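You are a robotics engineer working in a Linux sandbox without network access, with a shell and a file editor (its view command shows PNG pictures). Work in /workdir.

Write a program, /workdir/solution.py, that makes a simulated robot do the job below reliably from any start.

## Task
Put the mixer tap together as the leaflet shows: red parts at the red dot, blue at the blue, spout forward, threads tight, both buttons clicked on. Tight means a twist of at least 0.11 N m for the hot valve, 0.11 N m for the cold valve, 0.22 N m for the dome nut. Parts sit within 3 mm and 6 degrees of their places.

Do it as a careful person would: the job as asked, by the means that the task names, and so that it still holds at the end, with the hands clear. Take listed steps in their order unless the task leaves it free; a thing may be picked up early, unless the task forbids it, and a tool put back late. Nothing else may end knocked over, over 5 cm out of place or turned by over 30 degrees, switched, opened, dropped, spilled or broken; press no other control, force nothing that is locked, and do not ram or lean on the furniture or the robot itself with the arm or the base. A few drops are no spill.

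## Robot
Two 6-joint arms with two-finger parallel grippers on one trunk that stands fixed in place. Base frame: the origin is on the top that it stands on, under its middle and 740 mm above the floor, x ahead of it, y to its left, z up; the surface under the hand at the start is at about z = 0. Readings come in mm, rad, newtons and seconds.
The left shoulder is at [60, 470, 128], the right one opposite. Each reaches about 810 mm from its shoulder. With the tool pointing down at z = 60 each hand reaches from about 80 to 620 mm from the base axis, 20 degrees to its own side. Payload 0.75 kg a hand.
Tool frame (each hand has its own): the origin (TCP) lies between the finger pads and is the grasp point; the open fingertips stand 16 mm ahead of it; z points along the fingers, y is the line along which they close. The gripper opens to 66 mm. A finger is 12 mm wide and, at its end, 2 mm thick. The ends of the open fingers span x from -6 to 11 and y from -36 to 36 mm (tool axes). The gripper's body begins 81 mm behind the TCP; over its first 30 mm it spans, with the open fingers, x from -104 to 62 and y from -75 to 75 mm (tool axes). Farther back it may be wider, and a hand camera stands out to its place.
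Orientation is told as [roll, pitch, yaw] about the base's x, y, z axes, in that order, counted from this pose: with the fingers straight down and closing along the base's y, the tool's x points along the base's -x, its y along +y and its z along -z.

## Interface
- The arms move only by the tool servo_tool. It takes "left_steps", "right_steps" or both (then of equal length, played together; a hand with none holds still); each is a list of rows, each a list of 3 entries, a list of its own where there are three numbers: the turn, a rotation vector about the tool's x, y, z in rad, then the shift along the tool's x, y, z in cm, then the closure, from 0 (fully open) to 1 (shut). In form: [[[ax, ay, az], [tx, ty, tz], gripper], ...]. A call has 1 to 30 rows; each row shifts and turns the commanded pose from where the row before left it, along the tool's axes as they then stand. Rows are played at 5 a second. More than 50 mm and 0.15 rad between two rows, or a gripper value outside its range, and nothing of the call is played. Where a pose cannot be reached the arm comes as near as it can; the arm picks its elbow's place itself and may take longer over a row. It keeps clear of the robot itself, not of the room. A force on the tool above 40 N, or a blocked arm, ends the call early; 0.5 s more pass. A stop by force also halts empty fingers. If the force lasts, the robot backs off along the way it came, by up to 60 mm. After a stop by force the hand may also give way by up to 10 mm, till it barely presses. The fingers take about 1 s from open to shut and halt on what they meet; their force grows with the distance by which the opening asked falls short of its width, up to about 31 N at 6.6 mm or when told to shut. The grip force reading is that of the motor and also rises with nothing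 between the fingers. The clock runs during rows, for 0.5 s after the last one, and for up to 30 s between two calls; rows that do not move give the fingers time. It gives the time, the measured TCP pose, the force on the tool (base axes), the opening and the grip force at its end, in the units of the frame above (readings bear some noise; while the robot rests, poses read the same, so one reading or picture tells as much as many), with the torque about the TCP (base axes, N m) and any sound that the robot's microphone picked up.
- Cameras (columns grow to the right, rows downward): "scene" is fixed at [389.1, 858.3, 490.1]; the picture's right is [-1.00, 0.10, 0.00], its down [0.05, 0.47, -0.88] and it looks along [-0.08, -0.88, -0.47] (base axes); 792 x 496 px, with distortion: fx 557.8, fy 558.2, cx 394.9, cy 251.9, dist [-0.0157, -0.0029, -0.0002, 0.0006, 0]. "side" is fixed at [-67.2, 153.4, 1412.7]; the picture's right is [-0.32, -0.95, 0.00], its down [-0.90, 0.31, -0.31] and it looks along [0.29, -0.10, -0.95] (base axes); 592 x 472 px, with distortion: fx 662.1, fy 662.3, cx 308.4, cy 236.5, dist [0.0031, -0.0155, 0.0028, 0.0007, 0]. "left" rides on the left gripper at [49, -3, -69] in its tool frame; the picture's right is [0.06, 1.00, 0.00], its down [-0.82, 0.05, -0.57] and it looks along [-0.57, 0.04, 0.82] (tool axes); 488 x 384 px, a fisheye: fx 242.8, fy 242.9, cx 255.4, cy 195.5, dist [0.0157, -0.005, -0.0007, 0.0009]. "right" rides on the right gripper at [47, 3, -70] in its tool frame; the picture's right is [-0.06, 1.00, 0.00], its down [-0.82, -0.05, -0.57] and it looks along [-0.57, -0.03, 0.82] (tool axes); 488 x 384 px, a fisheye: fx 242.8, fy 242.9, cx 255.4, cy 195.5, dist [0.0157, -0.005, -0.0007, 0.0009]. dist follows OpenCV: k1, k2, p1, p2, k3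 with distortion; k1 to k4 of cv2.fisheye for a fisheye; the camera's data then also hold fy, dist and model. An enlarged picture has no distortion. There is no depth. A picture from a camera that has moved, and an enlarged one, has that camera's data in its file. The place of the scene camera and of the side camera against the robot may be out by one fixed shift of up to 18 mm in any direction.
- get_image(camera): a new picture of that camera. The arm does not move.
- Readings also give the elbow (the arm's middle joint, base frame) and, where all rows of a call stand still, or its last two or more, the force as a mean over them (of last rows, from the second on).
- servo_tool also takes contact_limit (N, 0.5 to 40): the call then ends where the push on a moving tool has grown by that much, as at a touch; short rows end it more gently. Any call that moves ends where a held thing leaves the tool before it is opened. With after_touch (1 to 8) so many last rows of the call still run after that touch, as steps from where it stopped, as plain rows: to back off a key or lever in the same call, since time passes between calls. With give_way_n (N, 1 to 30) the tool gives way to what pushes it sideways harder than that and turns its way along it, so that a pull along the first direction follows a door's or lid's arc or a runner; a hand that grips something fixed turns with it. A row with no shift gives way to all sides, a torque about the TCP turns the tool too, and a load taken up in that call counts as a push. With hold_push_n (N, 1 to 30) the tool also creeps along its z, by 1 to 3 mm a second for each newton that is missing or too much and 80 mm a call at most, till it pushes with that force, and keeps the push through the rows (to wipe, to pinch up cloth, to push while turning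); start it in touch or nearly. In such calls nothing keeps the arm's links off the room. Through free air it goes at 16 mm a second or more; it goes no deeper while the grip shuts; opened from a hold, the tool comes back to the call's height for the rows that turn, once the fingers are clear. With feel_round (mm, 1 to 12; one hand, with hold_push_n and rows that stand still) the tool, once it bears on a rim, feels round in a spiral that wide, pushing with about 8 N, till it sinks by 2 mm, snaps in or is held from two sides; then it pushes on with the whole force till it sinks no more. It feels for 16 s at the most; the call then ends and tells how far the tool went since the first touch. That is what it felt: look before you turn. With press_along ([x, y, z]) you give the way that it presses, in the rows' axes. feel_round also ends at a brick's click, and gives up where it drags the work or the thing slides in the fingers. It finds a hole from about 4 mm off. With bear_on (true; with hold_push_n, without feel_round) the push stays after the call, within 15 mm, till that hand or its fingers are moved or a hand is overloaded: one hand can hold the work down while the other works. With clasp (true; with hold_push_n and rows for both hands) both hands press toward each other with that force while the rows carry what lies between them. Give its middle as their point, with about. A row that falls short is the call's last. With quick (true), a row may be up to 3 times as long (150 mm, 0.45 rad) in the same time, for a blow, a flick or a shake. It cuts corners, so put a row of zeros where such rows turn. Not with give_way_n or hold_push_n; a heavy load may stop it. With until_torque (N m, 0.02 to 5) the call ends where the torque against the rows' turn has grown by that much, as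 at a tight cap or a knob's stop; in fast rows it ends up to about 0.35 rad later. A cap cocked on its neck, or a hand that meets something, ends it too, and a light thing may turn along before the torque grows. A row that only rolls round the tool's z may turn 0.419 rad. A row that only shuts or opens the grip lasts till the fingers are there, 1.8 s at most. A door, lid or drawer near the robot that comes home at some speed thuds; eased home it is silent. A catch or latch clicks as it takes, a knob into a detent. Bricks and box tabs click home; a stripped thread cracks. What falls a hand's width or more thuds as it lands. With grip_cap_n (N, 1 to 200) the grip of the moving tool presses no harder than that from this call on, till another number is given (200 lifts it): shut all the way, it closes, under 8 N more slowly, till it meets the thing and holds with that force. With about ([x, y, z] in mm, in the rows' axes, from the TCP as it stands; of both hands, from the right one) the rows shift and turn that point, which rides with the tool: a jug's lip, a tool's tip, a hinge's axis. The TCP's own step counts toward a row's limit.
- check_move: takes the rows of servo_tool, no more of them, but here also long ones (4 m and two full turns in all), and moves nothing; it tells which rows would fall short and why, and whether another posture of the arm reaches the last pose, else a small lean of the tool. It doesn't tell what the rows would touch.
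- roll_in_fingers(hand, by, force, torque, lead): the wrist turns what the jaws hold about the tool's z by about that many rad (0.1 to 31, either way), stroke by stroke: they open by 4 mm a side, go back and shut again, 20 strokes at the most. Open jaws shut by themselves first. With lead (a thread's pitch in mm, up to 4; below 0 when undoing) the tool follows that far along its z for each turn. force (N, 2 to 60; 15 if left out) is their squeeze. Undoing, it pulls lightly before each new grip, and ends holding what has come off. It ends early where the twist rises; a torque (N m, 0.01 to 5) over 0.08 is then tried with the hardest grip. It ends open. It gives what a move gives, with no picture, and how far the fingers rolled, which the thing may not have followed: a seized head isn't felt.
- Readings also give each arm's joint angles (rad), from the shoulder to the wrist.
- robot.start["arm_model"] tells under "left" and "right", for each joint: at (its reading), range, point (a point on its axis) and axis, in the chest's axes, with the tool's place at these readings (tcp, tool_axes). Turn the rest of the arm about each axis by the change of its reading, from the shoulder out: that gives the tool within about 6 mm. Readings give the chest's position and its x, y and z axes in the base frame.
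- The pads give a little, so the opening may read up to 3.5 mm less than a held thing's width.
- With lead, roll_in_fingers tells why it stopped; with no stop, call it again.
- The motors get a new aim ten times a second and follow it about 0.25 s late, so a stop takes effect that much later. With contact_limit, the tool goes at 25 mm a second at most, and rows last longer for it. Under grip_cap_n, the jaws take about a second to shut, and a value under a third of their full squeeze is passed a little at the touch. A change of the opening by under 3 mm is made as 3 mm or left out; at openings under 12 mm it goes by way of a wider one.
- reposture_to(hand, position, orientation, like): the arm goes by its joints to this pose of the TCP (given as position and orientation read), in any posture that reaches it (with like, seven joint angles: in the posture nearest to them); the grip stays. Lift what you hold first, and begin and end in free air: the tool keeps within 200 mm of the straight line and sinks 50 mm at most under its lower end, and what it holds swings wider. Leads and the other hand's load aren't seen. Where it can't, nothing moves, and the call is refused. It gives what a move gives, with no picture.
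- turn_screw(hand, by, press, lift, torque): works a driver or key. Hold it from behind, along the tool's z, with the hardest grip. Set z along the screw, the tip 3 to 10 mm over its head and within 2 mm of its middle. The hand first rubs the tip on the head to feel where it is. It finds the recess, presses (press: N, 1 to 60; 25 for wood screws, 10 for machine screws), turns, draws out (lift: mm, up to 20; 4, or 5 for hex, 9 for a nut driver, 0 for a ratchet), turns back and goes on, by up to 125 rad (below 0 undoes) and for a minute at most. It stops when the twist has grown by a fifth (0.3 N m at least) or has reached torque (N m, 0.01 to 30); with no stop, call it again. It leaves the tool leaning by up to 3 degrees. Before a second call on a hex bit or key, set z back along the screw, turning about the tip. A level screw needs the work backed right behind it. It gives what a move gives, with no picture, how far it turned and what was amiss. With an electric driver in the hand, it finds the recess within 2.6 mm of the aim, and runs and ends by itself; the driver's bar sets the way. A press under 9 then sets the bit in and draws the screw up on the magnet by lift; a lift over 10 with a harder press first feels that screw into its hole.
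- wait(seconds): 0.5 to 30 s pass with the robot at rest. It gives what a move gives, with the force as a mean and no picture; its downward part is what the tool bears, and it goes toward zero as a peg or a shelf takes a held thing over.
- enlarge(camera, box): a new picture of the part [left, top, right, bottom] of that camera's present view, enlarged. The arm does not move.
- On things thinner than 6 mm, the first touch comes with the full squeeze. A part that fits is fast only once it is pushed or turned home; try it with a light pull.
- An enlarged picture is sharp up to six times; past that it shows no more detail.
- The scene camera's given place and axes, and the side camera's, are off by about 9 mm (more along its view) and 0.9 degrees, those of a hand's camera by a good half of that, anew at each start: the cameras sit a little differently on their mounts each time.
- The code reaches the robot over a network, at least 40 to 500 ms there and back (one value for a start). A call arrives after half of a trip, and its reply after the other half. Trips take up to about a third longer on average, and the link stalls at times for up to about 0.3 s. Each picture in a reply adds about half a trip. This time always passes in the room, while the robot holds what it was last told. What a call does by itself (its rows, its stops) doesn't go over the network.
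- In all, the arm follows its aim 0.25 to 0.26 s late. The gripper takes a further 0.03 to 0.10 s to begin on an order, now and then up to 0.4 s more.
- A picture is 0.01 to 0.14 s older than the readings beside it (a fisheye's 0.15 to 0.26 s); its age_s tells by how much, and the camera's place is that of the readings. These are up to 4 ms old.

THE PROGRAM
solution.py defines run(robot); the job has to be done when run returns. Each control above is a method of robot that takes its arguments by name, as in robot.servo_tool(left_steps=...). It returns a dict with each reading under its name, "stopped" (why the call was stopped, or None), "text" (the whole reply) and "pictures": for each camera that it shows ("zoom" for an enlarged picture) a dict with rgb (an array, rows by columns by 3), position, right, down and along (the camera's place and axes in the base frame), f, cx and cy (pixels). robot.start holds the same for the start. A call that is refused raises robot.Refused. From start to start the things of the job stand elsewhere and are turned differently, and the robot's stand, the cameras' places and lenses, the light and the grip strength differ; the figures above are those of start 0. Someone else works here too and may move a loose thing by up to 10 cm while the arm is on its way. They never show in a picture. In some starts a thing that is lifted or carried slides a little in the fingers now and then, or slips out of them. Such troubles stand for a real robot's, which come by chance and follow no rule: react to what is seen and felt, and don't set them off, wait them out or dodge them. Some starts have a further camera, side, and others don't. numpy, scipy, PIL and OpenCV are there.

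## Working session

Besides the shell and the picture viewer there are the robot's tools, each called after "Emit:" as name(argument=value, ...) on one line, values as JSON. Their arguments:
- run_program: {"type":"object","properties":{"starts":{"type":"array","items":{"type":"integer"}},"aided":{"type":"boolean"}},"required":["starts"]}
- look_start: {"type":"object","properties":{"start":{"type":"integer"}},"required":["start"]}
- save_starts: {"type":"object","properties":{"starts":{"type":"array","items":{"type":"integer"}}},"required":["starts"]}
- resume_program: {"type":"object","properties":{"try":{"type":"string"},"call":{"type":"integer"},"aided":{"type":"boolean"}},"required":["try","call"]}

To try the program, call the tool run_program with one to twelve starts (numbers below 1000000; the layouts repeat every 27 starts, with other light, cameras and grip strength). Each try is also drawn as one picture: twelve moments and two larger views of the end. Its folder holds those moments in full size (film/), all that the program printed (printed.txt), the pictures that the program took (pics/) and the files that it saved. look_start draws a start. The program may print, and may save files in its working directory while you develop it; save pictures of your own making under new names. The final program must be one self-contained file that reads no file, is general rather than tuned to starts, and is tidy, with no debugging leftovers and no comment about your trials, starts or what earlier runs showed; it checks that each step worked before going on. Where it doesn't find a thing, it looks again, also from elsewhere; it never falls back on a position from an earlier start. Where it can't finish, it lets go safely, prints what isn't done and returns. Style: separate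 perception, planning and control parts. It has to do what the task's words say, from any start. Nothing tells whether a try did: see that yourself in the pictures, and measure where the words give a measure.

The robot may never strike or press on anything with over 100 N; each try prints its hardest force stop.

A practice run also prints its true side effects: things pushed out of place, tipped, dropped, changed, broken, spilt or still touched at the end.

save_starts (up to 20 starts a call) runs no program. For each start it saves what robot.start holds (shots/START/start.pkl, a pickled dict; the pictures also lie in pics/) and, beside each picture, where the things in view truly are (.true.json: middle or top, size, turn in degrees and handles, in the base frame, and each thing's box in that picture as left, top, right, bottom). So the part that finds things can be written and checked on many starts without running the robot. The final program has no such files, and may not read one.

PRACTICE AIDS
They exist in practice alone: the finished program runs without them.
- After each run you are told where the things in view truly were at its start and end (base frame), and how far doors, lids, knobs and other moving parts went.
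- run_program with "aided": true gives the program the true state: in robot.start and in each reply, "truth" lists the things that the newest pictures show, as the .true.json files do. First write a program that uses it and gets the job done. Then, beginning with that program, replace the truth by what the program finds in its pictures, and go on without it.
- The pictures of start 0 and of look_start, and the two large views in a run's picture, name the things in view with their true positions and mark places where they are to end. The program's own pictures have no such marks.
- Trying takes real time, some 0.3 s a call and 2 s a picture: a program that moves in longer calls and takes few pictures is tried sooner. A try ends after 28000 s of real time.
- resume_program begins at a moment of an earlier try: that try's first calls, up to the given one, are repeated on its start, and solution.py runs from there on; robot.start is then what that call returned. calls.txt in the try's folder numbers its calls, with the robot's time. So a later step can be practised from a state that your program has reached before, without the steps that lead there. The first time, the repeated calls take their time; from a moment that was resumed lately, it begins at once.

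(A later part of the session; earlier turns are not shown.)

```bash
cd /workdir; cat src/f_plan.py
```

```text
# ======================================================================================
# Planning: the scene, paths and grasps
# ======================================================================================


class Part:
    """One part of the tap: where it goes on the body, and where it is.

    entry: the height of its foot when it meets the close fit that it goes into or over.
    top: the top of what it goes over. mouth: the height in the part at which that close fit begins."""

    def __init__(self, name, kind, x, z, entry, top=0.0, mouth=0.0, colour=None, torque=None, force=2.0):
        self.name, self.kind, self.colour, self.torque, self.force = name, kind, colour, torque, force
        self.seat = frame(about_z(-np.pi / 2), (x, 0, z))
        self.entry, self.clear, self.mouth = entry - z, max(top, entry) - z, mouth * EZ
        self.pose = None  # while it lies loose, if that is known
        self.last = None  # where it was before it was lost
        self.mounted = None  # its pose on the body, once it is there
        self.done = False

    @property
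    def sort(self):
        return self.kind, self.colour


def parts_in_order():
    """The parts in the order of the leaflet."""
    taps = (("hot", -PORT_X, "red"), ("cold", PORT_X, "blue"))
    stem, cartridge = 135.3, 147.0
    return [*(Part(f"{name} valve", VALVE, x, 61.3, PORT_Z, colour=colour, torque=0.25) for name, x, colour in taps),
            Part("check valve", CHECK_VALVE, 0, 99.7, POST_Z, colour="green"),
            Part("lower glide ring", RING, 0, COLLAR_Z, POST_Z, cartridge),
            Part("spout", SPOUT, 0, 78.9, POST_Z, cartridge),
            Part("upper glide ring", RING, 0, 116.9, POST_Z, cartridge),
            Part("dome nut", NUT, 0, 121.4, POST_Z, cartridge, torque=0.4),
            *(Part(f"{name} shroud", SHROUD, x, PORT_Z, stem - 24, stem, 24, force=5) for name, x, _ in taps),
            *(Part(f"{name} handle", HANDLE, x, 108.4, stem, force=12) for name, x, _ in taps),
            *(Part(f"{name} button", BUTTON, x, 128.4, stem, colour=colour, force=26) for name, x, colour in taps)]


class Obstacles:
    """Things that a hand has to keep clear of."""

    def __init__(self, placed):
        self.items = []
        for shape, pose in placed:
            points = apply(pose, cloud_of(shape))
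            self.items.append((shape, inverse(pose), points, points.min(0), points.max(0)))

    def clearance(self, shape, points, pose, enough=25.0, table=True):
        """The gap round a shape, which has these points on it, at this pose."""
        points, back = apply(pose, points), inverse(pose)
        low, high = points.min(0) - enough, points.max(0) + enough
        gap = min(enough, low[2] + enough) if table else enough
        for other, to_other, cloud, least, most in self.items:
            if (least > high).any() or (most < low).any():
                continue
            near = cloud[((cloud > low) & (cloud < high)).all(1)]
            if len(near):
                gap = min(gap, shape.distance(apply(back, near)).min())
            near = points[((points > least - enough) & (points < most + enough)).all(1)]
            if len(near):
                gap = min(gap, other.distance(apply(to_other, near)).min())
        return gap


class Scene:
    """What is known of the things on the table."""

    def __init__(self, models):
        self.parts = parts_in_order()
        self.body, self.lost = None, False
        robot = Shape(6.0).lathe([(55, 0), (55, 60), (35, 60), (35, 130)])
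        for model in models:
            robot.lathe([(105, 0), (105, 22), (65, 22), (65, 175)], shift(*model.shoulder[:2]))
        self.robot = robot
        self.furniture = {robot: np.eye(4)}  # the poses of the shapes that stay where they are

    def seat(self, part):
        return self.body @ part.seat

    def where(self, part):
        return part.pose if part.mounted is None else self.body @ part.mounted

    def lie(self, part, pose):
        """A pose as seen from the part's seat."""
        return inverse(self.seat(part)) @ pose

    def loose(self):
        return [part for part in self.parts if part.mounted is None]

    def tap(self, without=None):
        """The body with the parts that are on it."""
        shape = Shape().include(BODY)
        for part in self.parts:
            if part.mounted is not None and part is not without:
                shape.include(part.kind.shape, part.mounted, 0.05 if part.kind is SPOUT else 0.5)
        return shape

    def placed(self, *without):
        """Each known thing as (shape, pose)."""
        things = list(self.furniture.items()) + [(BODY, self.body)]
        things += [(part.kind.shape, self.where(part)) for part in self.parts if part not in without]
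        return [(shape, pose) for shape, pose in things if pose is not None and shape not in without]

    def obstacles(self, *without):
        return Obstacles(self.placed(*without))

    def ground(self, points, inset=0.0):
        """The height of the table, a mat, a ring's stand or the tap's base under each point."""
        slabs = [(self.furniture.get(board), *BOARD_HALF, BOARD_Z) for board in BOARDS.values()]
        heights = np.zeros(len(points))
        for pose, length, width, top in slabs + [(self.body, 140, 60, DOT_Z), (self.body, 116, 26, 61)]:
            if pose is not None:
                heights[(np.abs(apply(inverse(pose), points)[:, :2]) < np.array([length, width]) - inset).all(1)] = top
        for side, board in BOARDS.items():
            x, y, radius, top = FIXTURES[side][-1]
            if board in self.furniture:
                heights[np.linalg.norm((points - apply(self.furniture[board], (x, y, 0)))[:, :2], axis=1) < radius - inset] = top
        return heights

    def settle(self, kind, pose, most=np.inf):
        """The pose let down or raised till the part rests on the ground, unless it is too far above it."""
        points = apply(pose, kind.cloud)
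        gap = (points[:, 2] - self.ground(points, 2.0)).min()
        return moved(pose, -gap * EZ) if gap < most else pose


@lru_cache(None)
def cloud_of(shape):
    return shape.cloud(4.0 if shape.spacing < 2 else 8.0)


@lru_cache(None)
def hand_at(opening):
    shape = hand_shape(opening)
    return shape, shape.corners


def loaded_hand(opening, load=None):
    """The hand's shape and points, with the part and its pose in the tool's frame if it holds one."""
    shape, points = hand_at(round(opening))
    if load is None:
        return shape, points
    kind, pose = load[0].kind, load[1]
    return (Shape().include(shape, weight=0).include(kind.shape, pose, 0),
            np.vstack([points, apply(pose, kind.cloud[::3])]))


ROW_LIMITS = np.array([0.07, 0.07, 0.09, 0.11, 0.11, 0.13])  # rad a row


def timed(corners, pace=1.0):
    """Rows of joint angles through these corners, starting and ending gently."""
    corners = np.array(corners)
    lengths = np.r_[0, np.cumsum(np.linalg.norm(np.diff(corners, axis=0) / ROW_LIMITS, axis=1) + 1e-6)]
    count = int(lengths[-1] / pace) + 3
    speeds = np.minimum(np.minimum(np.arange(count) + 0.6, count - 0.6 - np.arange(count)) / 2, 1)
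    gone = np.cumsum(speeds) / speeds.sum() * lengths[-1]
    return np.column_stack([np.interp(gone, lengths, column) for column in corners.T])


def raised(model, joints, z):
    """Joints that hold the tool at least this high, drawn in as far as its reach asks."""
    pose = model.tool(joints)
    if pose[2, 3] >= z:
        return joints
    inward = unit((model.shoulder - pose[:3, 3]) * [1, 1, 0])
    for drawn in range(0, 200, 10):
        higher = model.joints_for(moved(pose, EZ * (z - pose[2, 3]) + inward * drawn), joints)
        if higher[2] + model.errors[2] - model.crook > 0.3:
            break
    return higher.clip(model.limits[:, 0] + 0.03, model.limits[:, 1] - 0.03)


def plan_path(model, start, goal, obstacles, hand, margin=18.0):
    """The lowest way from one set of joints to another that keeps the margin, or else the roomiest."""
    ends = [obstacles.clearance(*hand, model.tool(joints), margin) for joints in (start, goal)]
    places = np.array([model.tool(joints)[:3, 3] for joints in (start, goal)])
    best = None
    for z in (0, *np.arange(places[:, 2].min() + 35, 340, 35)):
        corners = [start, raised(model, start, z), raised(model, goal, z), goal]
        spare = 0.0
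        for joints in timed(corners, 0.6):
            pose = model.tool(joints)
            wanted = min(margin, (np.array(ends) - 2 + 0.2 * np.linalg.norm(places - pose[:3, 3], axis=1)).min())
            spare = min(spare, obstacles.clearance(*hand, pose, margin) - wanted)
            if best is not None and spare < best[0]:
                break
        if best is None or spare > best[0]:
            best = (spare, corners)
        if spare >= 0:
            break
    return best[1]


def strain(model, pose):
    """How awkward this pose is for the arm; without end where it cannot take it."""
    joints = model.joints_for(pose)
    ease = model.ease(joints)
    return np.inf if ease < 0 else 6 * max(0.0, 0.35 - ease) + 0.15 * joints[5] ** 2 + 0.1 * joints[3] ** 2


def view(model, point, distance, tilt, spin, off=0.2):
    """The tool's pose for a look at a point, along a line that leans outward by tilt and passes the fingers by off."""
    sight = about_z(heading(point - model.shoulder)) @ about_y(-tilt) @ about_z(spin) @ TOOL_DOWN
    rotation = sight @ about_y(off)
    return frame(rotation, point - distance * sight[:, 2] - rotation @ model.mount()[:3, 3])


def plan_view(model, obstacles, point, distance, tilt=0.0, spin=0.0, off=0.2):
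    """The view nearest to the wanted one that the arm can take, with its cost."""
    options = []
    for lean in np.arange(-0.45, 1.1, 0.15):
        for twist in (0, -0.8, 0.8, -1.6, 1.6):
            pose = view(model, point, distance, tilt + lean, spin + twist, off)
            cost = strain(model, pose)
            if cost < np.inf:
                options.append((0.3 * cost + 4 * abs(lean) + abs(twist), pose))
    options.sort(key=lambda option: option[0])
    hand = loaded_hand(FULL_OPENING)
    return next((option for option in options if obstacles.clearance(*hand, option[1]) > 15), (np.inf, None))


def backed(pose, distance):
    return pose @ shift(z=-distance)


def cheapest(options, extra):
    """The best of some (cost, option); extra, the slow part of a cost, is only reckoned while it can matter."""
    best = (np.inf, None)
    for cost, option in sorted(options, key=lambda entry: entry[0]):
        if cost >= best[0]:
            break
        best = min(best, (cost + extra(option), option), key=lambda entry: entry[0])
    return best


class Grip:
    """How the fingers can take a kind of part.

    holds, the best first: the height at which the pads take it, and how far the fingertips reach past that.
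    lean: how far the tool may lean from the part's axis when it puts the part on the tap."""

    LEANS = np.radians([0, 10, 20, 35, 45, 55, 65, 80, 100, 115, 135, 160, 170, 180])

    def __init__(self, width, holds, lean, azimuths=range(0, 360, 15), x=0.0, pad=1.5):
        self.width, self.holds, self.lean, self.azimuths = width, holds, np.radians(lean + 1), azimuths
        self.x, self.pad = x, pad

    @cached_property
    def grasps(self):
        return [Grasp(self, hold, np.radians(azimuth), lean, margin, 0.8 * rank + 0.15 * (16 - margin))
                for rank, hold in enumerate(self.holds) for azimuth in self.azimuths
                for lean in {*self.LEANS, *-self.LEANS[:-1]} for margin in (16, 9)]

    @cached_property
    def from_above(self):
        return [grasp for grasp in self.grasps if abs(grasp.lean) < self.lean]

    def fits(self, opening):
        return -7 < opening - self.width < 4


class Grasp:
    """The tool's pose in a part's frame, and how far the fingers open for it."""

    def __init__(self, grip, hold, azimuth, lean, margin, cost):
        height, bite = hold
        self.pose = (shift(grip.x, 0, height) @ frame(about_z(azimuth) @ about_y(lean) @ TOOL_DOWN)
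                     @ shift(-grip.pad, 0, bite - TIP))
        self.hold, self.azimuth, self.lean, self.opening = hold, azimuth, lean, grip.width + margin
        self.cost = cost + abs(lean) * (1.0 if lean > 0 else 1.5)


GRIPS = {VALVE: Grip(24, [(26, 6), (29, 3)], 65, range(0, 360, 30)),
         CHECK_VALVE: Grip(16, [(41, 3), (36, 4)], 65),
         RING: Grip(40, [(2.3, 3.8)], 20),
         SPOUT: Grip(40, [(33, 4.5), (35, 3.5)], 55, (90, 270)),
         NUT: Grip(40, [(20, 8), (23, 4)], 45),
         SHROUD: Grip(38, [(16, 7), (18, 4)], 35),
         HANDLE: Grip(24, [(14, 6)], 20, range(45, 360, 90)),
         BUTTON: Grip(18, [(7.5, 4), (8.5, 2.5)], 35)}
TURNING_GRIPS = {VALVE: Grip(23, [(26, 0)], 0, range(30, 360, 60), pad=0), NUT: Grip(40, [(12, 0)], 0, pad=0)}
COLLAR_GRIP = Grip(42, [(69, 3)], 35)
OUTLET_GRIP = Grip(17, [(77, 5)], 35, (0, 180), 130)
STANDOFF = 45.0
ROOM = 10.0  # a gap that is as good as any


def approach_cost(model, tool, rise=30.0):
    """How awkward it is to come to this pose along the fingers and to go straight up from it."""
    slant = angle_between(tool[:3, 2], -EZ)
    if slant > 1.17 or strain(model, tool) == np.inf:
        return np.inf
    return 2 * slant ** 2 + max(strain(model, pose) for pose in (tool, backed(tool, STANDOFF), moved(tool, EZ * rise)))


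def crowding(obstacles, opening, tool):
    """How close the open hand comes to things on its way to this pose, where its tips may just touch."""
    hand = loaded_hand(opening)
    gap = ROOM
    for back in (2, 17, 32, STANDOFF):
        gap = min(gap, obstacles.clearance(*hand, backed(tool, back), ROOM) + 0.05 * (back - 2))
        if gap < 0.3:
            return np.inf
    return 10 / (gap + 1) - 10 / (ROOM + 1)


class Planner:
    """Chooses arms, grasps and places."""

    def __init__(self, scene, arms):
        self.scene, self.arms = scene, arms

    def takes(self, pose, grasps, rise=30.0):
        """Each (cost, (arm, grasp)) with which an arm can get to a thing at this pose, were nothing in the way."""
        options = [(grasp.cost + approach_cost(arm.model, pose @ grasp.pose, rise), (arm, grasp))
                   for arm in self.arms if norm(pose[:3, 3] - arm.model.shoulder) < 850
                   for grasp in grasps if pose[2, :3] @ grasp.pose[:3, 2] < -0.39]
        return [option for option in options if option[0] < np.inf]

    def take(self, shape, pose, grasps, obstacles, onward=lambda arm, grasp: 0.0, rise=30.0):
        """The best (cost, (arm, grasp)) for a thing; onward gives the cost of what is to follow."""
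        itself = Obstacles([(shape, pose)])

        def extra(option):
            tool, opening = pose @ option[1].pose, option[1].opening
            cost = crowding(obstacles, opening, tool)
            if cost == np.inf or itself.clearance(*loaded_hand(opening), tool, 3, table=False) < 0:
                return np.inf
            return cost + onward(*option)

        return cheapest(self.takes(pose, grasps, rise), extra)

    def put(self, arm, kind, held, poses, obstacles, rise=30.0):
        """The best (cost, pose) of these to let a held part down to."""
        return cheapest([(approach_cost(arm.model, pose @ inverse(held), rise), pose) for pose in poses],
                        lambda pose: crowding(obstacles, GRIPS[kind].width + 10, pose @ inverse(held)))

    def seating(self, arm, part, held, obstacles):
        """The best (cost, pose) for a held part on its way down to its seat."""
        count = (0 if part.torque else part.kind.folds) or 24
        start = min(part.entry - 3, 10)
        poses = [self.scene.seat(part) @ frame(about_z(2 * np.pi * k / count), EZ * start) for k in range(count)]
        return self.put(arm, part.kind, held, poses, obstacles, part.clear - start + 15)

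    def mounting(self, part, source):
        """The best (cost, (arm, grasp)) to take the source part straight to this part's seat."""
        grip, obstacles, known = GRIPS[part.kind], self.scene.obstacles(source), {}

        def onward(arm, grasp):
            key = (arm, grasp.hold, grasp.lean, grasp.azimuth * (part.kind is SPOUT))
            if key not in known:
                known[key] = self.seating(arm, part, inverse(grasp.pose), obstacles)[0]
            return known[key]

        return self.take(part.kind.shape, self.scene.settle(part.kind, source.pose, 4), grip.from_above, obstacles, onward)

    def free_spots(self, part, obstacles, near):
        """Level places with room round them, each with its cost, in reach of the arm that is nearest to the seat."""
        seat = self.scene.seat(part)[:3, 3]
        shoulder = min((arm.model.shoulder for arm in self.arms), key=lambda point: norm(point - seat))
        spots = np.array([(x, y, 0.0) for x in range(90, 500, 25) for y in range(-475, 500, 25)])
        rim = np.array([level(angle) * 26 for angle in np.arange(8) * np.pi / 4])
        heights = self.scene.ground((spots[:, None] + rim).reshape(-1, 3)).reshape(len(spots), -1)
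        spots[:, 2] = heights.max(1)
        gaps = np.min([shape.distance(apply(back, spots + EZ * 20)) for shape, back, *_ in obstacles.items
                       if shape not in BOARDS.values()], axis=0)
        reach = np.linalg.norm((spots - shoulder)[:, :2], axis=1)
        costs = (np.abs(reach - 350) - 130).clip(0) / 25 + (80 - gaps).clip(0) / 12 + np.linalg.norm(spots - near, axis=1) / 200
        good = (np.ptp(heights, axis=1) == 0) & (spots[:, 2] <= BOARD_Z) & (gaps > 45)
        return sorted(zip(costs[good], spots[good]), key=lambda entry: entry[0])[:100:4]

    def setting_down(self, arm, part, held, spots, obstacles):
        """The best (cost, pose) to set a held part down in: upright if that can be done, or else on its side."""
        kind = part.kind
        stances = [(0, (0, 0.26, 0))] if kind is SPOUT else [(0, UPRIGHT)]
        if kind not in (RING, HANDLE, SPOUT):
            stances += [(12, LYING)]
        options = []
        for cost, vector in stances:
            spin = about_z(-heading(held[2, :3]) * (vector is LYING))  # so that the fingers come from above
            for k in range(12):
                rest = kind.resting(about_z(k * np.pi / 6) @ rot(vector) @ spin)
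                for place_cost, spot in spots:
                    pose = moved(rest, spot)
                    options.append((cost + place_cost + approach_cost(arm.model, pose @ inverse(held)), pose))

        def extra(pose):
            if obstacles.clearance(kind.shape, kind.cloud, moved(pose, EZ * 6), ROOM) < 4:
                return np.inf
            return crowding(obstacles, GRIPS[kind].width + 10, pose @ inverse(held))

        return cheapest(options, extra)

    def staging(self, part):
        """The best (cost, (arm, grasp)) to take a part and set it down where and as it is easier to mount."""
        obstacles, known = self.scene.obstacles(part), {}
        spots = self.free_spots(part, obstacles, part.pose[:3, 3])

        def onward(arm, grasp):
            key = (arm, grasp.hold, grasp.lean, grasp.azimuth * (part.kind is SPOUT))
            if key not in known:
                known[key] = self.setting_down(arm, part, inverse(grasp.pose), spots, obstacles)[0]
            return known[key]

        pose = self.scene.settle(part.kind, part.pose, 4)
        return self.take(part.kind.shape, pose, GRIPS[part.kind].grasps, obstacles, onward)

    def body_goal(self):
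        """Where to slide the body so that both hands reach all of it from above."""
        body, obstacles = self.scene.body, self.scene.obstacles(BODY)
        shoulders = np.array([arm.model.shoulder[:2] for arm in self.arms])
        whole = Shape(6.0).include(BODY).include(SPOUT.shape, self.scene.parts[4].seat)

        def far(pose):
            seats = apply(pose, [(0, 0, 0), (-PORT_X, 0, 0), (PORT_X, 0, 0)])[:, :2]
            reach = np.linalg.norm(seats[:, None] - shoulders, axis=2)
            return ((reach[0] - 505).clip(0) ** 2).sum() + ((reach[1:].min(1) - 505).clip(0) ** 2).sum()

        def crowded(pose):
            start = obstacles.clearance(BODY, cloud_of(BODY), body, 30, False)
            for share in np.arange(1, 7) / 6:
                gap = obstacles.clearance(BODY, cloud_of(BODY), nudged(body, share * difference(body, pose)), 30, False)
                if gap < min(12, start - 1):
                    return np.inf
            return 0.6 * (30 - obstacles.clearance(whole, cloud_of(whole), pose, 30, False)) ** 2

        poses = [body] + [frame(body, (x, y, 0)) for x in range(200, 380, 10) for y in range(-80, 90, 10)]
        return cheapest([(far(pose) + 150 * (pose is not body) + norm(pose - body), pose) for pose in poses], crowded)[1]
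```

```bash
cd /workdir; cat src/g_arm.py src/h_look.py
```

```text
# ======================================================================================
# Control: one arm
# ======================================================================================

FRICTION = np.array([3.0, 10.0, 5.0, 4.0, 4.0, 4.0]) * 1e-3  # rad by which each joint trails its command
STIFFNESS = np.array([70.0, 265.0, 250.0, 70.0, 200.0, 9.0])  # N m / rad


class Trouble(Exception):
    """A step did not work out."""


class Arm:
    """Moves one arm to true poses, leading each soft joint by what it has been seen to trail."""

    def __init__(self, robot, hand):
        self.robot, self.hand = robot, hand
        self.model = ArmModel(robot.start, hand)
        self.side = np.sign(self.model.shoulder[1])
        self.closure = 0.0
        self.part, self.held = None, None  # what the fingers hold, and its pose in the tool's frame
        self.slack = np.zeros(6)  # the middle of the span of commands that leave a joint where it is
        self.clicks = 0
        self.read(robot.start)
        self.take_up()

    def read(self, reply):
        self.reply = reply
        angles = np.array(reply[self.hand + "_joint angles"])[JOINTS]
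        self.joints = self.model.backward(read_pose(reply, self.hand), angles)
        self.opening = reply[self.hand + "_width"]
        self.clicks += "click" in str(reply.get("heard"))

    @property
    def pose(self):
        return self.model.tool(self.joints)

    @property
    def load(self):
        """The pose of the held part."""
        return self.pose @ self.held

    @property
    def wrist(self):
        """The last joint's angle, counted the way that tightens a screw."""
        return self.joints[5] * self.model.signs[5]

    @property
    def twist(self):
        """The torque (N m) on what the fingers turn, from how far the last joint trails its command."""
        return ((self.aim - self.joints)[5] * self.model.signs[5] - 2 * FRICTION[5]) * STIFFNESS[5]

    def take_up(self):
        """At the start and after a stop the robot's command is the pose that it reads."""
        self.command, self.aim, self.way = read_pose(self.reply, self.hand), self.joints, np.zeros(6)

    def play(self, aims, **options):
        """Sends these joint commands, one a row; gives the reason for a stop, if there was one."""
        rows = []
        for self.aim in aims:
            pose = self.model.forward(self.aim)
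            step = inverse(self.command) @ pose
            count = int(max(norm(step[:3, 3]) / 48, norm(rotvec(step)) / 0.145)) + 1
            part, ahead = rotvec(step) / count, step[:3, 3] / count / 10
            rows += [[part.tolist(), (rot(-k * part) @ ahead).tolist(), self.closure] for k in range(count)]
            self.command = pose
        return self._send(rows, **options)

    def _send(self, rows, **options):
        for first in range(0, len(rows), 30):
            self.read(self.robot.servo_tool(**{self.hand + "_steps": rows[first:first + 30]}, **options))
            if self.reply["stopped"]:
                self.take_up()
                break
        return self.reply["stopped"]

    def roll(self, angle, step=0.4, **options):
        """Turns the last joint alone."""
        count = int(abs(angle) / step) + 1
        self.aim = self.aim + np.eye(6)[5] * angle * self.model.signs[5]
        self.command = self.command @ turn(EZ * angle)
        return self._send([[[0, 0, angle / count], [0, 0, 0], self.closure]] * count, **options)

    def follow(self, path, learn=True):
        """Takes the joints through the path; in free air it learns how far they trail."""
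        aims, last = [], self.joints
        for joints in path:
            moving = np.abs(joints - last) > 0.002
            self.way = np.where(moving, np.sign(joints - last), self.way)
            last = np.where(moving, joints, last)
            aims.append(joints + self.slack + self.way * FRICTION)
        stopped = self.play(aims)
        if stopped:
            raise Trouble(stopped)
        if learn:
            self.slack += 0.7 * (path[-1] - self.joints).clip(-0.03, 0.03)

    def straight(self, goal, step=12.0):
        """Joints along a straight line from here to the goal."""
        start, joints = self.pose, self.joints
        change = difference(start, goal)
        count = int(max(norm(change[:3]) / step, norm(change[3:]) / (step / 200))) + 1
        path = []
        for share in np.arange(1, count + 1) / count:
            joints = self.model.joints_for(nudged(start, change * share), joints)
            path.append(joints)
        return path

    def move(self, goal, step=12.0, learn=True):
        self.follow(self.straight(goal, step), learn)

    def trim(self, point, goal, within=0.6, tries=5):
        """Brings a point of the tool over the goal by the wrist alone, which sticks least."""
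        for _ in range(tries):
            pose = self.pose
            miss = (goal - apply(pose, point))[:2]
            if norm(miss) < within:
                return
            rates = self.model.jacobian(self.joints)
            rates = (rates[:3] + np.cross(rates[3:].T, pose[:3, :3] @ point).T)[:2]
            ease = np.array([0.1, 0.0, 0.15, 1.0, 1.0, 0.0])
            step = ease * np.linalg.lstsq(rates * ease, miss, rcond=None)[0]
            way = np.where(np.abs(step) > 0.0015, np.sign(step), self.way)
            self.play([self.aim + 0.8 * step + 0.7 * (way - self.way) * FRICTION])
            self.way = way
            self.slack = np.where(ease == 1, self.aim - self.joints - way * FRICTION, self.slack)

    def push(self, force, point=(0, 0, 0), rows=3, at=None):
        """Leans on what a point of the tool touches with this force, from these joints or from where it is."""
        at = self.joints if at is None else at
        rates = self.model.jacobian(at)
        rates = rates[:3] + np.cross(rates[3:].T, self.pose[:3, :3] @ point).T
        twist = rates.T @ force / 1000 / STIFFNESS
        self.way = np.sign(twist) * (np.abs(twist) > 0.004)
        goal = at + self.slack + twist + self.way * FRICTION
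        return self.play([self.aim + (goal - self.aim) * (k + 1) / rows for k in range(rows)])

    def relax(self):
        """Stops leaning on anything."""
        self.push(np.zeros(3), rows=2)

    def spread(self, opening):
        """Sets the opening that the fingers take during the next move."""
        self.closure = float(np.clip(1 - opening / FULL_OPENING, 0, 1))

    def grip(self, opening):
        self.spread(opening)
        self._send([[[0, 0, 0], [0, 0, 0], self.closure]])

    def look(self, centre=None, radius=0.0):
        """A picture from the hand's camera: all of it, or enlarged round a ball of this radius."""
        camera = self.model.camera(self.joints)
        if centre is None:
            reply = self.robot.get_image(camera=self.hand)
        else:
            lens, seen = self.model.lens, apply(inverse(camera), centre)
            half = max(radius * lens.focal[0] / norm(seen), 30)
            size = np.array([lens.width, lens.height])
            middle = lens.project(seen).clip(half / 2, size - half / 2)
            box = np.r_[(middle - half).clip(0), np.minimum(middle + half, size)]
            reply = self.robot.enlarge(camera=self.hand, box=[int(round(edge)) for edge in box])
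        picture = Picture(next(iter(reply["pictures"].values())))
        picture.pose = camera @ inverse(self.model.forward(self.joints) @ self.model.told_mount) @ picture.told
        picture.screen = Shape().include(fingers_screen(self.opening), self.pose, 0)
        return picture
# ======================================================================================
# Control: taking the hands where they have to go, and their cameras where they have to look
# ======================================================================================


class Crew:
    """The two arms in the scene; one works while the other waits aside."""

    def __init__(self, robot):
        self.arms = [Arm(robot, hand) for hand in ("left", "right")]
        self.scene = Scene([arm.model for arm in self.arms])
        self.parked = set()

    def travel(self, arm, goal):
        for other in self.arms:
            if other is not arm:
                self.park(other)
        self.parked.discard(arm)
        self._go(arm, goal)

    def park(self, arm):
        if arm not in self.parked:
            self._go(arm, frame(TOOL_DOWN, (260, arm.side * 430, 280)))
            self.parked.add(arm)

    def _go(self, arm, goal):
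        load = (arm.part, arm.held) if arm.part else None
        hand = loaded_hand(max(arm.opening, FULL_OPENING * (1 - arm.closure)), load)
        path = plan_path(arm.model, arm.joints, arm.model.joints_for(goal), self.scene.obstacles(arm.part), hand)
        arm.follow(timed(path, 0.8 if load else 1.0))

    def face(self, arms, point, distance, tilt=0.0, spin=0.0, off=0.2):
        """Turns the camera of whichever of these arms does it best on a point; gives that arm."""
        obstacles = self.scene.obstacles()
        options = [(*plan_view(arm.model, obstacles, np.array(point, float), distance, tilt, spin, off), arm)
                   for arm in arms]
        _, pose, arm = min(options, key=lambda option: option[0] + 0.7 * (option[2] in self.parked))
        if pose is None:
            return None
        arm.spread(FULL_OPENING)
        self.travel(arm, pose)
        return arm


class Lookout:
    """Keeps the scene up to date with what the hands' cameras show."""

    CALIBRATION_VIEWS = [(330, 0.6, 0.0, 0.35), (270, 0.3, 1.2, 0.5), (250, 0.0, 2.4, 0.35), (260, 0.55, 0.0, 0.7),
                         (250, 0.0, -2.4, 0.35)]

    def __init__(self, crew):
        self.crew, self.scene = crew, crew.scene

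    def overviews(self, arm, crosswise=False):
        """Pictures from above that cover this arm's half of the table."""
        places = ((300, 150), (300, 330), (330, 480), (480, 60)) if crosswise else ((150, 280), (330, 320), (490, 300))
        for x, y in places:
            point = np.array([x, y * arm.side, 0.0])
            spin = wrap(crosswise * np.pi / 2 - heading(point - arm.model.shoulder), np.pi)
            if self.crew.face([arm], point, 360, 0.0, spin):
                yield arm.look()

    def find_body(self, pictures):
        for picture in pictures:
            fit = find_body(picture, self.scene.tap())
            if fit.score > 0.5 and fit.support > 130:
                self.scene.body, self.scene.lost = flat(fit.pose), False
                return
        raise Trouble("the tap body is not to be seen")

    def body_views(self):
        for spin in (0.0, 1.5):
            for arm in self.crew.arms:
                for x in (330, 200, 460):
                    if self.crew.face([arm], (x, 0, 0), 400, 0.3, spin):
                        yield arm.look()

    def calibrate(self):
        """Finds the body, and from several views of it learns where each hand and its camera truly are."""
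        self.find_body(chain((arm.look() for arm in self.crew.arms), self.body_views()))
        calibration = Calibration([arm.model for arm in self.crew.arms], self.scene.body)
        for arm in self.crew.arms:
            seen = 0
            for count, (distance, tilt, spin, off) in enumerate(self.CALIBRATION_VIEWS * 2):
                if seen == len(self.CALIBRATION_VIEWS):
                    break
                if not self.crew.face([arm], self.scene.body[:3, 3] + 60 * EZ, distance + 8 * count, tilt, spin, off):
                    continue
                picture = arm.look()
                fit = best_fit(picture, BODY, [self.scene.body], firmness(30, 10), 40)
                fit = fit if fit.score > 0.55 else max(fit, find_body(picture), key=lambda fit: fit.merit)
                if fit.score > 0.45 and fit.support > 100:
                    calibration.add(arm.model, picture.pose, fit, arm.joints)
                    seen += 1
                fingers = fit_fingers(picture, arm.opening, arm.pose)
                if fingers.score > 0.75:
                    calibration.add(arm.model, picture.pose, fingers)
                calibration.solve()
                self.scene.body = calibration.body
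            if seen < 3:
                raise Trouble(f"the {arm.hand} camera does not see the tap body")

    def map_table(self, crosswise=False):
        """Finds the mats and the leaflet; gives the pictures."""
        halves = {arm.side: list(self.overviews(arm, crosswise)) for arm in self.crew.arms}
        pictures = halves[1] + halves[-1]
        fits = {BOARDS[side]: find_board(halves[side], side) for side in BOARDS}
        for shape, fit in {**fits, LEAFLET: find_leaflet(pictures)}.items():
            if fit.score > 0.5:
                self.scene.furniture[shape] = flat(fit.pose)
        return pictures

    def screen(self, without=None):
        return [Shape().include(self.scene.tap(without), self.scene.body, 0)]

    def inspect(self, point, spin=0.0):
        """Takes a close look at a place, and notes the part that lies there."""
        arm = self.crew.face(self.crew.arms, point, 250, 0.3, spin)
        if arm is None:
            return None
        close, loose, sightings = arm.look(point, 60), self.scene.loose(), []
        screens = self.screen() if norm((point - self.scene.body[:3, 3])[:2]) < 230 else ()
        for kind, colour in dict.fromkeys(part.sort for part in loose):
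            alike = [part for part in loose if part.sort == (kind, colour)]
            if kind is SPOUT and alike[0].pose is not None:
                continue
            picture, reach = (arm.look(), 40) if kind is SPOUT else (close, 28)
            fit = find_part(picture, kind, colour, point, reach, self.scene.settle, screens)
            if fit.score > kind.sure and fit.support > 1.5 * kind.size + 35:
                sightings.append((fit, alike))
        if not sightings:
            return None
        fit, alike = max(sightings, key=lambda sighting: sighting[0].merit)
        part = min(alike, key=lambda part: 25 if part.pose is None else norm((part.pose - fit.pose)[:3, 3]))
        part.pose = fit.pose
        return part

    def examine(self, pictures, wanted, point, spin=0.0, most=30):
        """Inspects what stands out in these pictures, beginning near the point, till the wanted parts are found."""
        mats = [self.scene.furniture[board] for board in BOARDS.values() if board in self.scene.furniture]
        foregrounds = [Foreground(picture, mats, self.scene.placed(*BOARDS.values())) for picture in pictures]
        for _ in range(most):
            spots = [spot for foreground in foregrounds for spot in foreground.spots()]
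            if not spots or all(part.pose is not None for part in wanted):
                return
            point = max(spots, key=lambda spot: min(spot[0], 0.4) - norm(spot[1] - point) / 2000
                        - 0.5 * (abs(spot[1][1]) > 560))[1]
            part = self.inspect(point, spin)
            for foreground in foregrounds:
                foreground.strike(point, 16)
                if part:
                    foreground.cover(part.kind.shape, part.pose)

    def survey(self):
        self.examine(self.map_table(), self.scene.parts, np.array([400.0, -300.0, 0.0]))

    def locate(self, part):
        """Looks for a part, ever farther afield, till it is found."""
        for _ in self._searches(part):
            if part.pose is not None:
                return
        raise Trouble(f"the {part.name} is not to be found")

    def _searches(self, part):
        yield
        last = self.scene.body[:3, 3] if part.last is None else part.last
        if norm((last - self.scene.seat(part)[:3, 3])[:2]) < 40:
            arm = self.crew.face(self.crew.arms, self.scene.seat(part)[:3, 3], 220, 0.5)
            yield arm and self.on_tap(arm, part)
        for spin in (0.0, 1.5):
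            point = np.array([*last[:2], 0.0])
            arm = self.crew.face(self.crew.arms, point, 370, 0.0, spin, 0.3)
            yield arm and self.examine([arm.look()], [part], point, spin, 5)
        yield self.examine(self.map_table(True), [part], last, 1.5, 12)
        places = apply(self.scene.body, [(x, y, 50) for x in (-115, -58, 0, 58, 115) for y in (-45, 0, 45)])
        for point in sorted(places, key=lambda point: norm(point - last)):
            yield self.inspect(point)
        for other in self.scene.loose():
            other.pose = None
        yield self.examine(self.map_table(), self.scene.loose(), last, -0.8)

    def see(self, arm, part):
        """A close look at a loose part that the hand has come to."""
        kind, before = part.kind, part.pose
        picture = arm.look() if kind is SPOUT else arm.look(apply(before, kind.centre), kind.size + 20)
        fit = refind_part(picture, kind, [before], firmness((6, 6, 2.5), 8), 16, self.screen())
        if fit.score < kind.sure - 0.08 or not painted(picture, kind, part.colour, fit.pose):
            part.pose, part.last = None, before[:3, 3]
            raise Trouble(f"the {part.name} is not where it was")
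        part.pose = kind.like(fit.pose, before)

    def tap(self, arm, centre, radius, hiding=None, pose=None):
        """Finds the body anew from where the hand is, which takes out the arm's own errors there."""
        whole, close = arm.look(), arm.look(centre, radius)
        screens = [] if pose is None else [Shape().include(hiding.kind.shape, pose, 0)]
        fit = fit_tap(whole, close, self.scene.tap(hiding), self.scene.body, screens)
        if fit.score < 0.4:
            self.scene.lost = True
            raise Trouble("the tap body is not where it was")
        self.scene.body = fit.pose
        return whole, close

    def in_hand(self, arm, picture):
        """How the part sits in the fingers: it may have slid, or swung about the line between them."""
        kind, tool = arm.part.kind, arm.pose
        pads = shift(1.5, 0, TIP - 4)
        poses = [tool @ pads @ turn(EY * swing) @ inverse(pads) @ arm.held for swing in (0, 0.2, -0.2, 0.45, -0.45)]
        fit = refind_part(picture, kind, poses, firmness((3, 1.5, 3), (2.5, 8, 4), tool), 7, self.screen())
        if fit.score < kind.sure - 0.15:
            raise Trouble(f"the {arm.part.name} is not to be seen in the fingers")
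        arm.held = kind.like(inverse(tool) @ fit.pose, arm.held)

    def over_tap(self, arm):
        """Where the held part and the tap are, one against the other."""
        whole, close = self.tap(arm, apply(arm.load, EZ * 8), 58, arm.part, arm.load)
        self.in_hand(arm, whole if arm.part.kind is SPOUT else close)

    def on_tap(self, arm, part):
        """Looks for a part that has been let go, anywhere on the way to its seat."""
        kind, seat = part.kind, self.scene.seat(part)
        expected = self.scene.where(part)
        spin = 0.0 if expected is None else heading((inverse(seat) @ expected)[:3, 0])
        whole, close = self.tap(arm, apply(seat, EZ * (part.clear / 3 + kind.centre[2])), 50 + part.clear / 3, part, expected)
        seat = self.scene.seat(part)
        turns = {VALVE: (0, 0.35, -0.35), SPOUT: (0, 0.15, -0.15)}.get(kind, (0,))
        poses = [seat @ frame(about_z(spin + by), EZ * z) for z in np.arange(0, part.clear + 3, 3) for by in turns]
        poses += [seat @ shift(z=part.entry) @ turn(0.3 * level(k * np.pi / 3)) @ turn(EZ * spin) for k in range(6)]
        fit = refind_part(whole if kind is SPOUT else close, kind, poses, firmness((1, 1, 3), (3, 3, 10)), 2, self.screen(part))
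        part.mounted, part.last = None, seat[:3, 3]
        part.pose = fit.pose if fit.score > kind.sure - 0.1 and fit.support > 30 else None

    def turned(self, arm, part):
        """A quick look at a threaded part between the open fingers."""
        picture = arm.look(apply(part.pose, part.kind.centre), part.kind.size + 12)
        poses = [part.pose @ turn(EZ * by) for by in ((0, 0.35, -0.35) if part.kind.folds else (0,))]
        fit = refind_part(picture, part.kind, poses, firmness(3, (1, 1, 10)), 5, self.screen())
        if fit.score > 0.4:
            part.pose = fit.pose

    def spout_heading(self, spout):
        """How far the mounted spout is swung from forward."""
        middle = apply(self.scene.where(spout), (60, 0, 30))
        for spin in (0.0, 1.2, -1.2):
            arm = self.crew.face(self.crew.arms, middle, 230, 0.0, spin, 0.1)
            if arm is None:
                continue
            whole, _ = self.tap(arm, middle, 120, spout, self.scene.where(spout))
            poses = [self.scene.where(spout), *spun(self.scene.seat(spout), 72, self.scene.body[:3, 3])]
            fit = refind_part(whole, SPOUT, poses, firmness(0.7, (1, 1, 10)), 2, self.screen(spout))
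            if fit.score > 0.35:
                error = heading(self.scene.lie(spout, fit.pose)[:3, 0])
                spout.mounted = spout.seat @ turn(EZ * error)
                return error
        raise Trouble("the spout is not to be seen")
```

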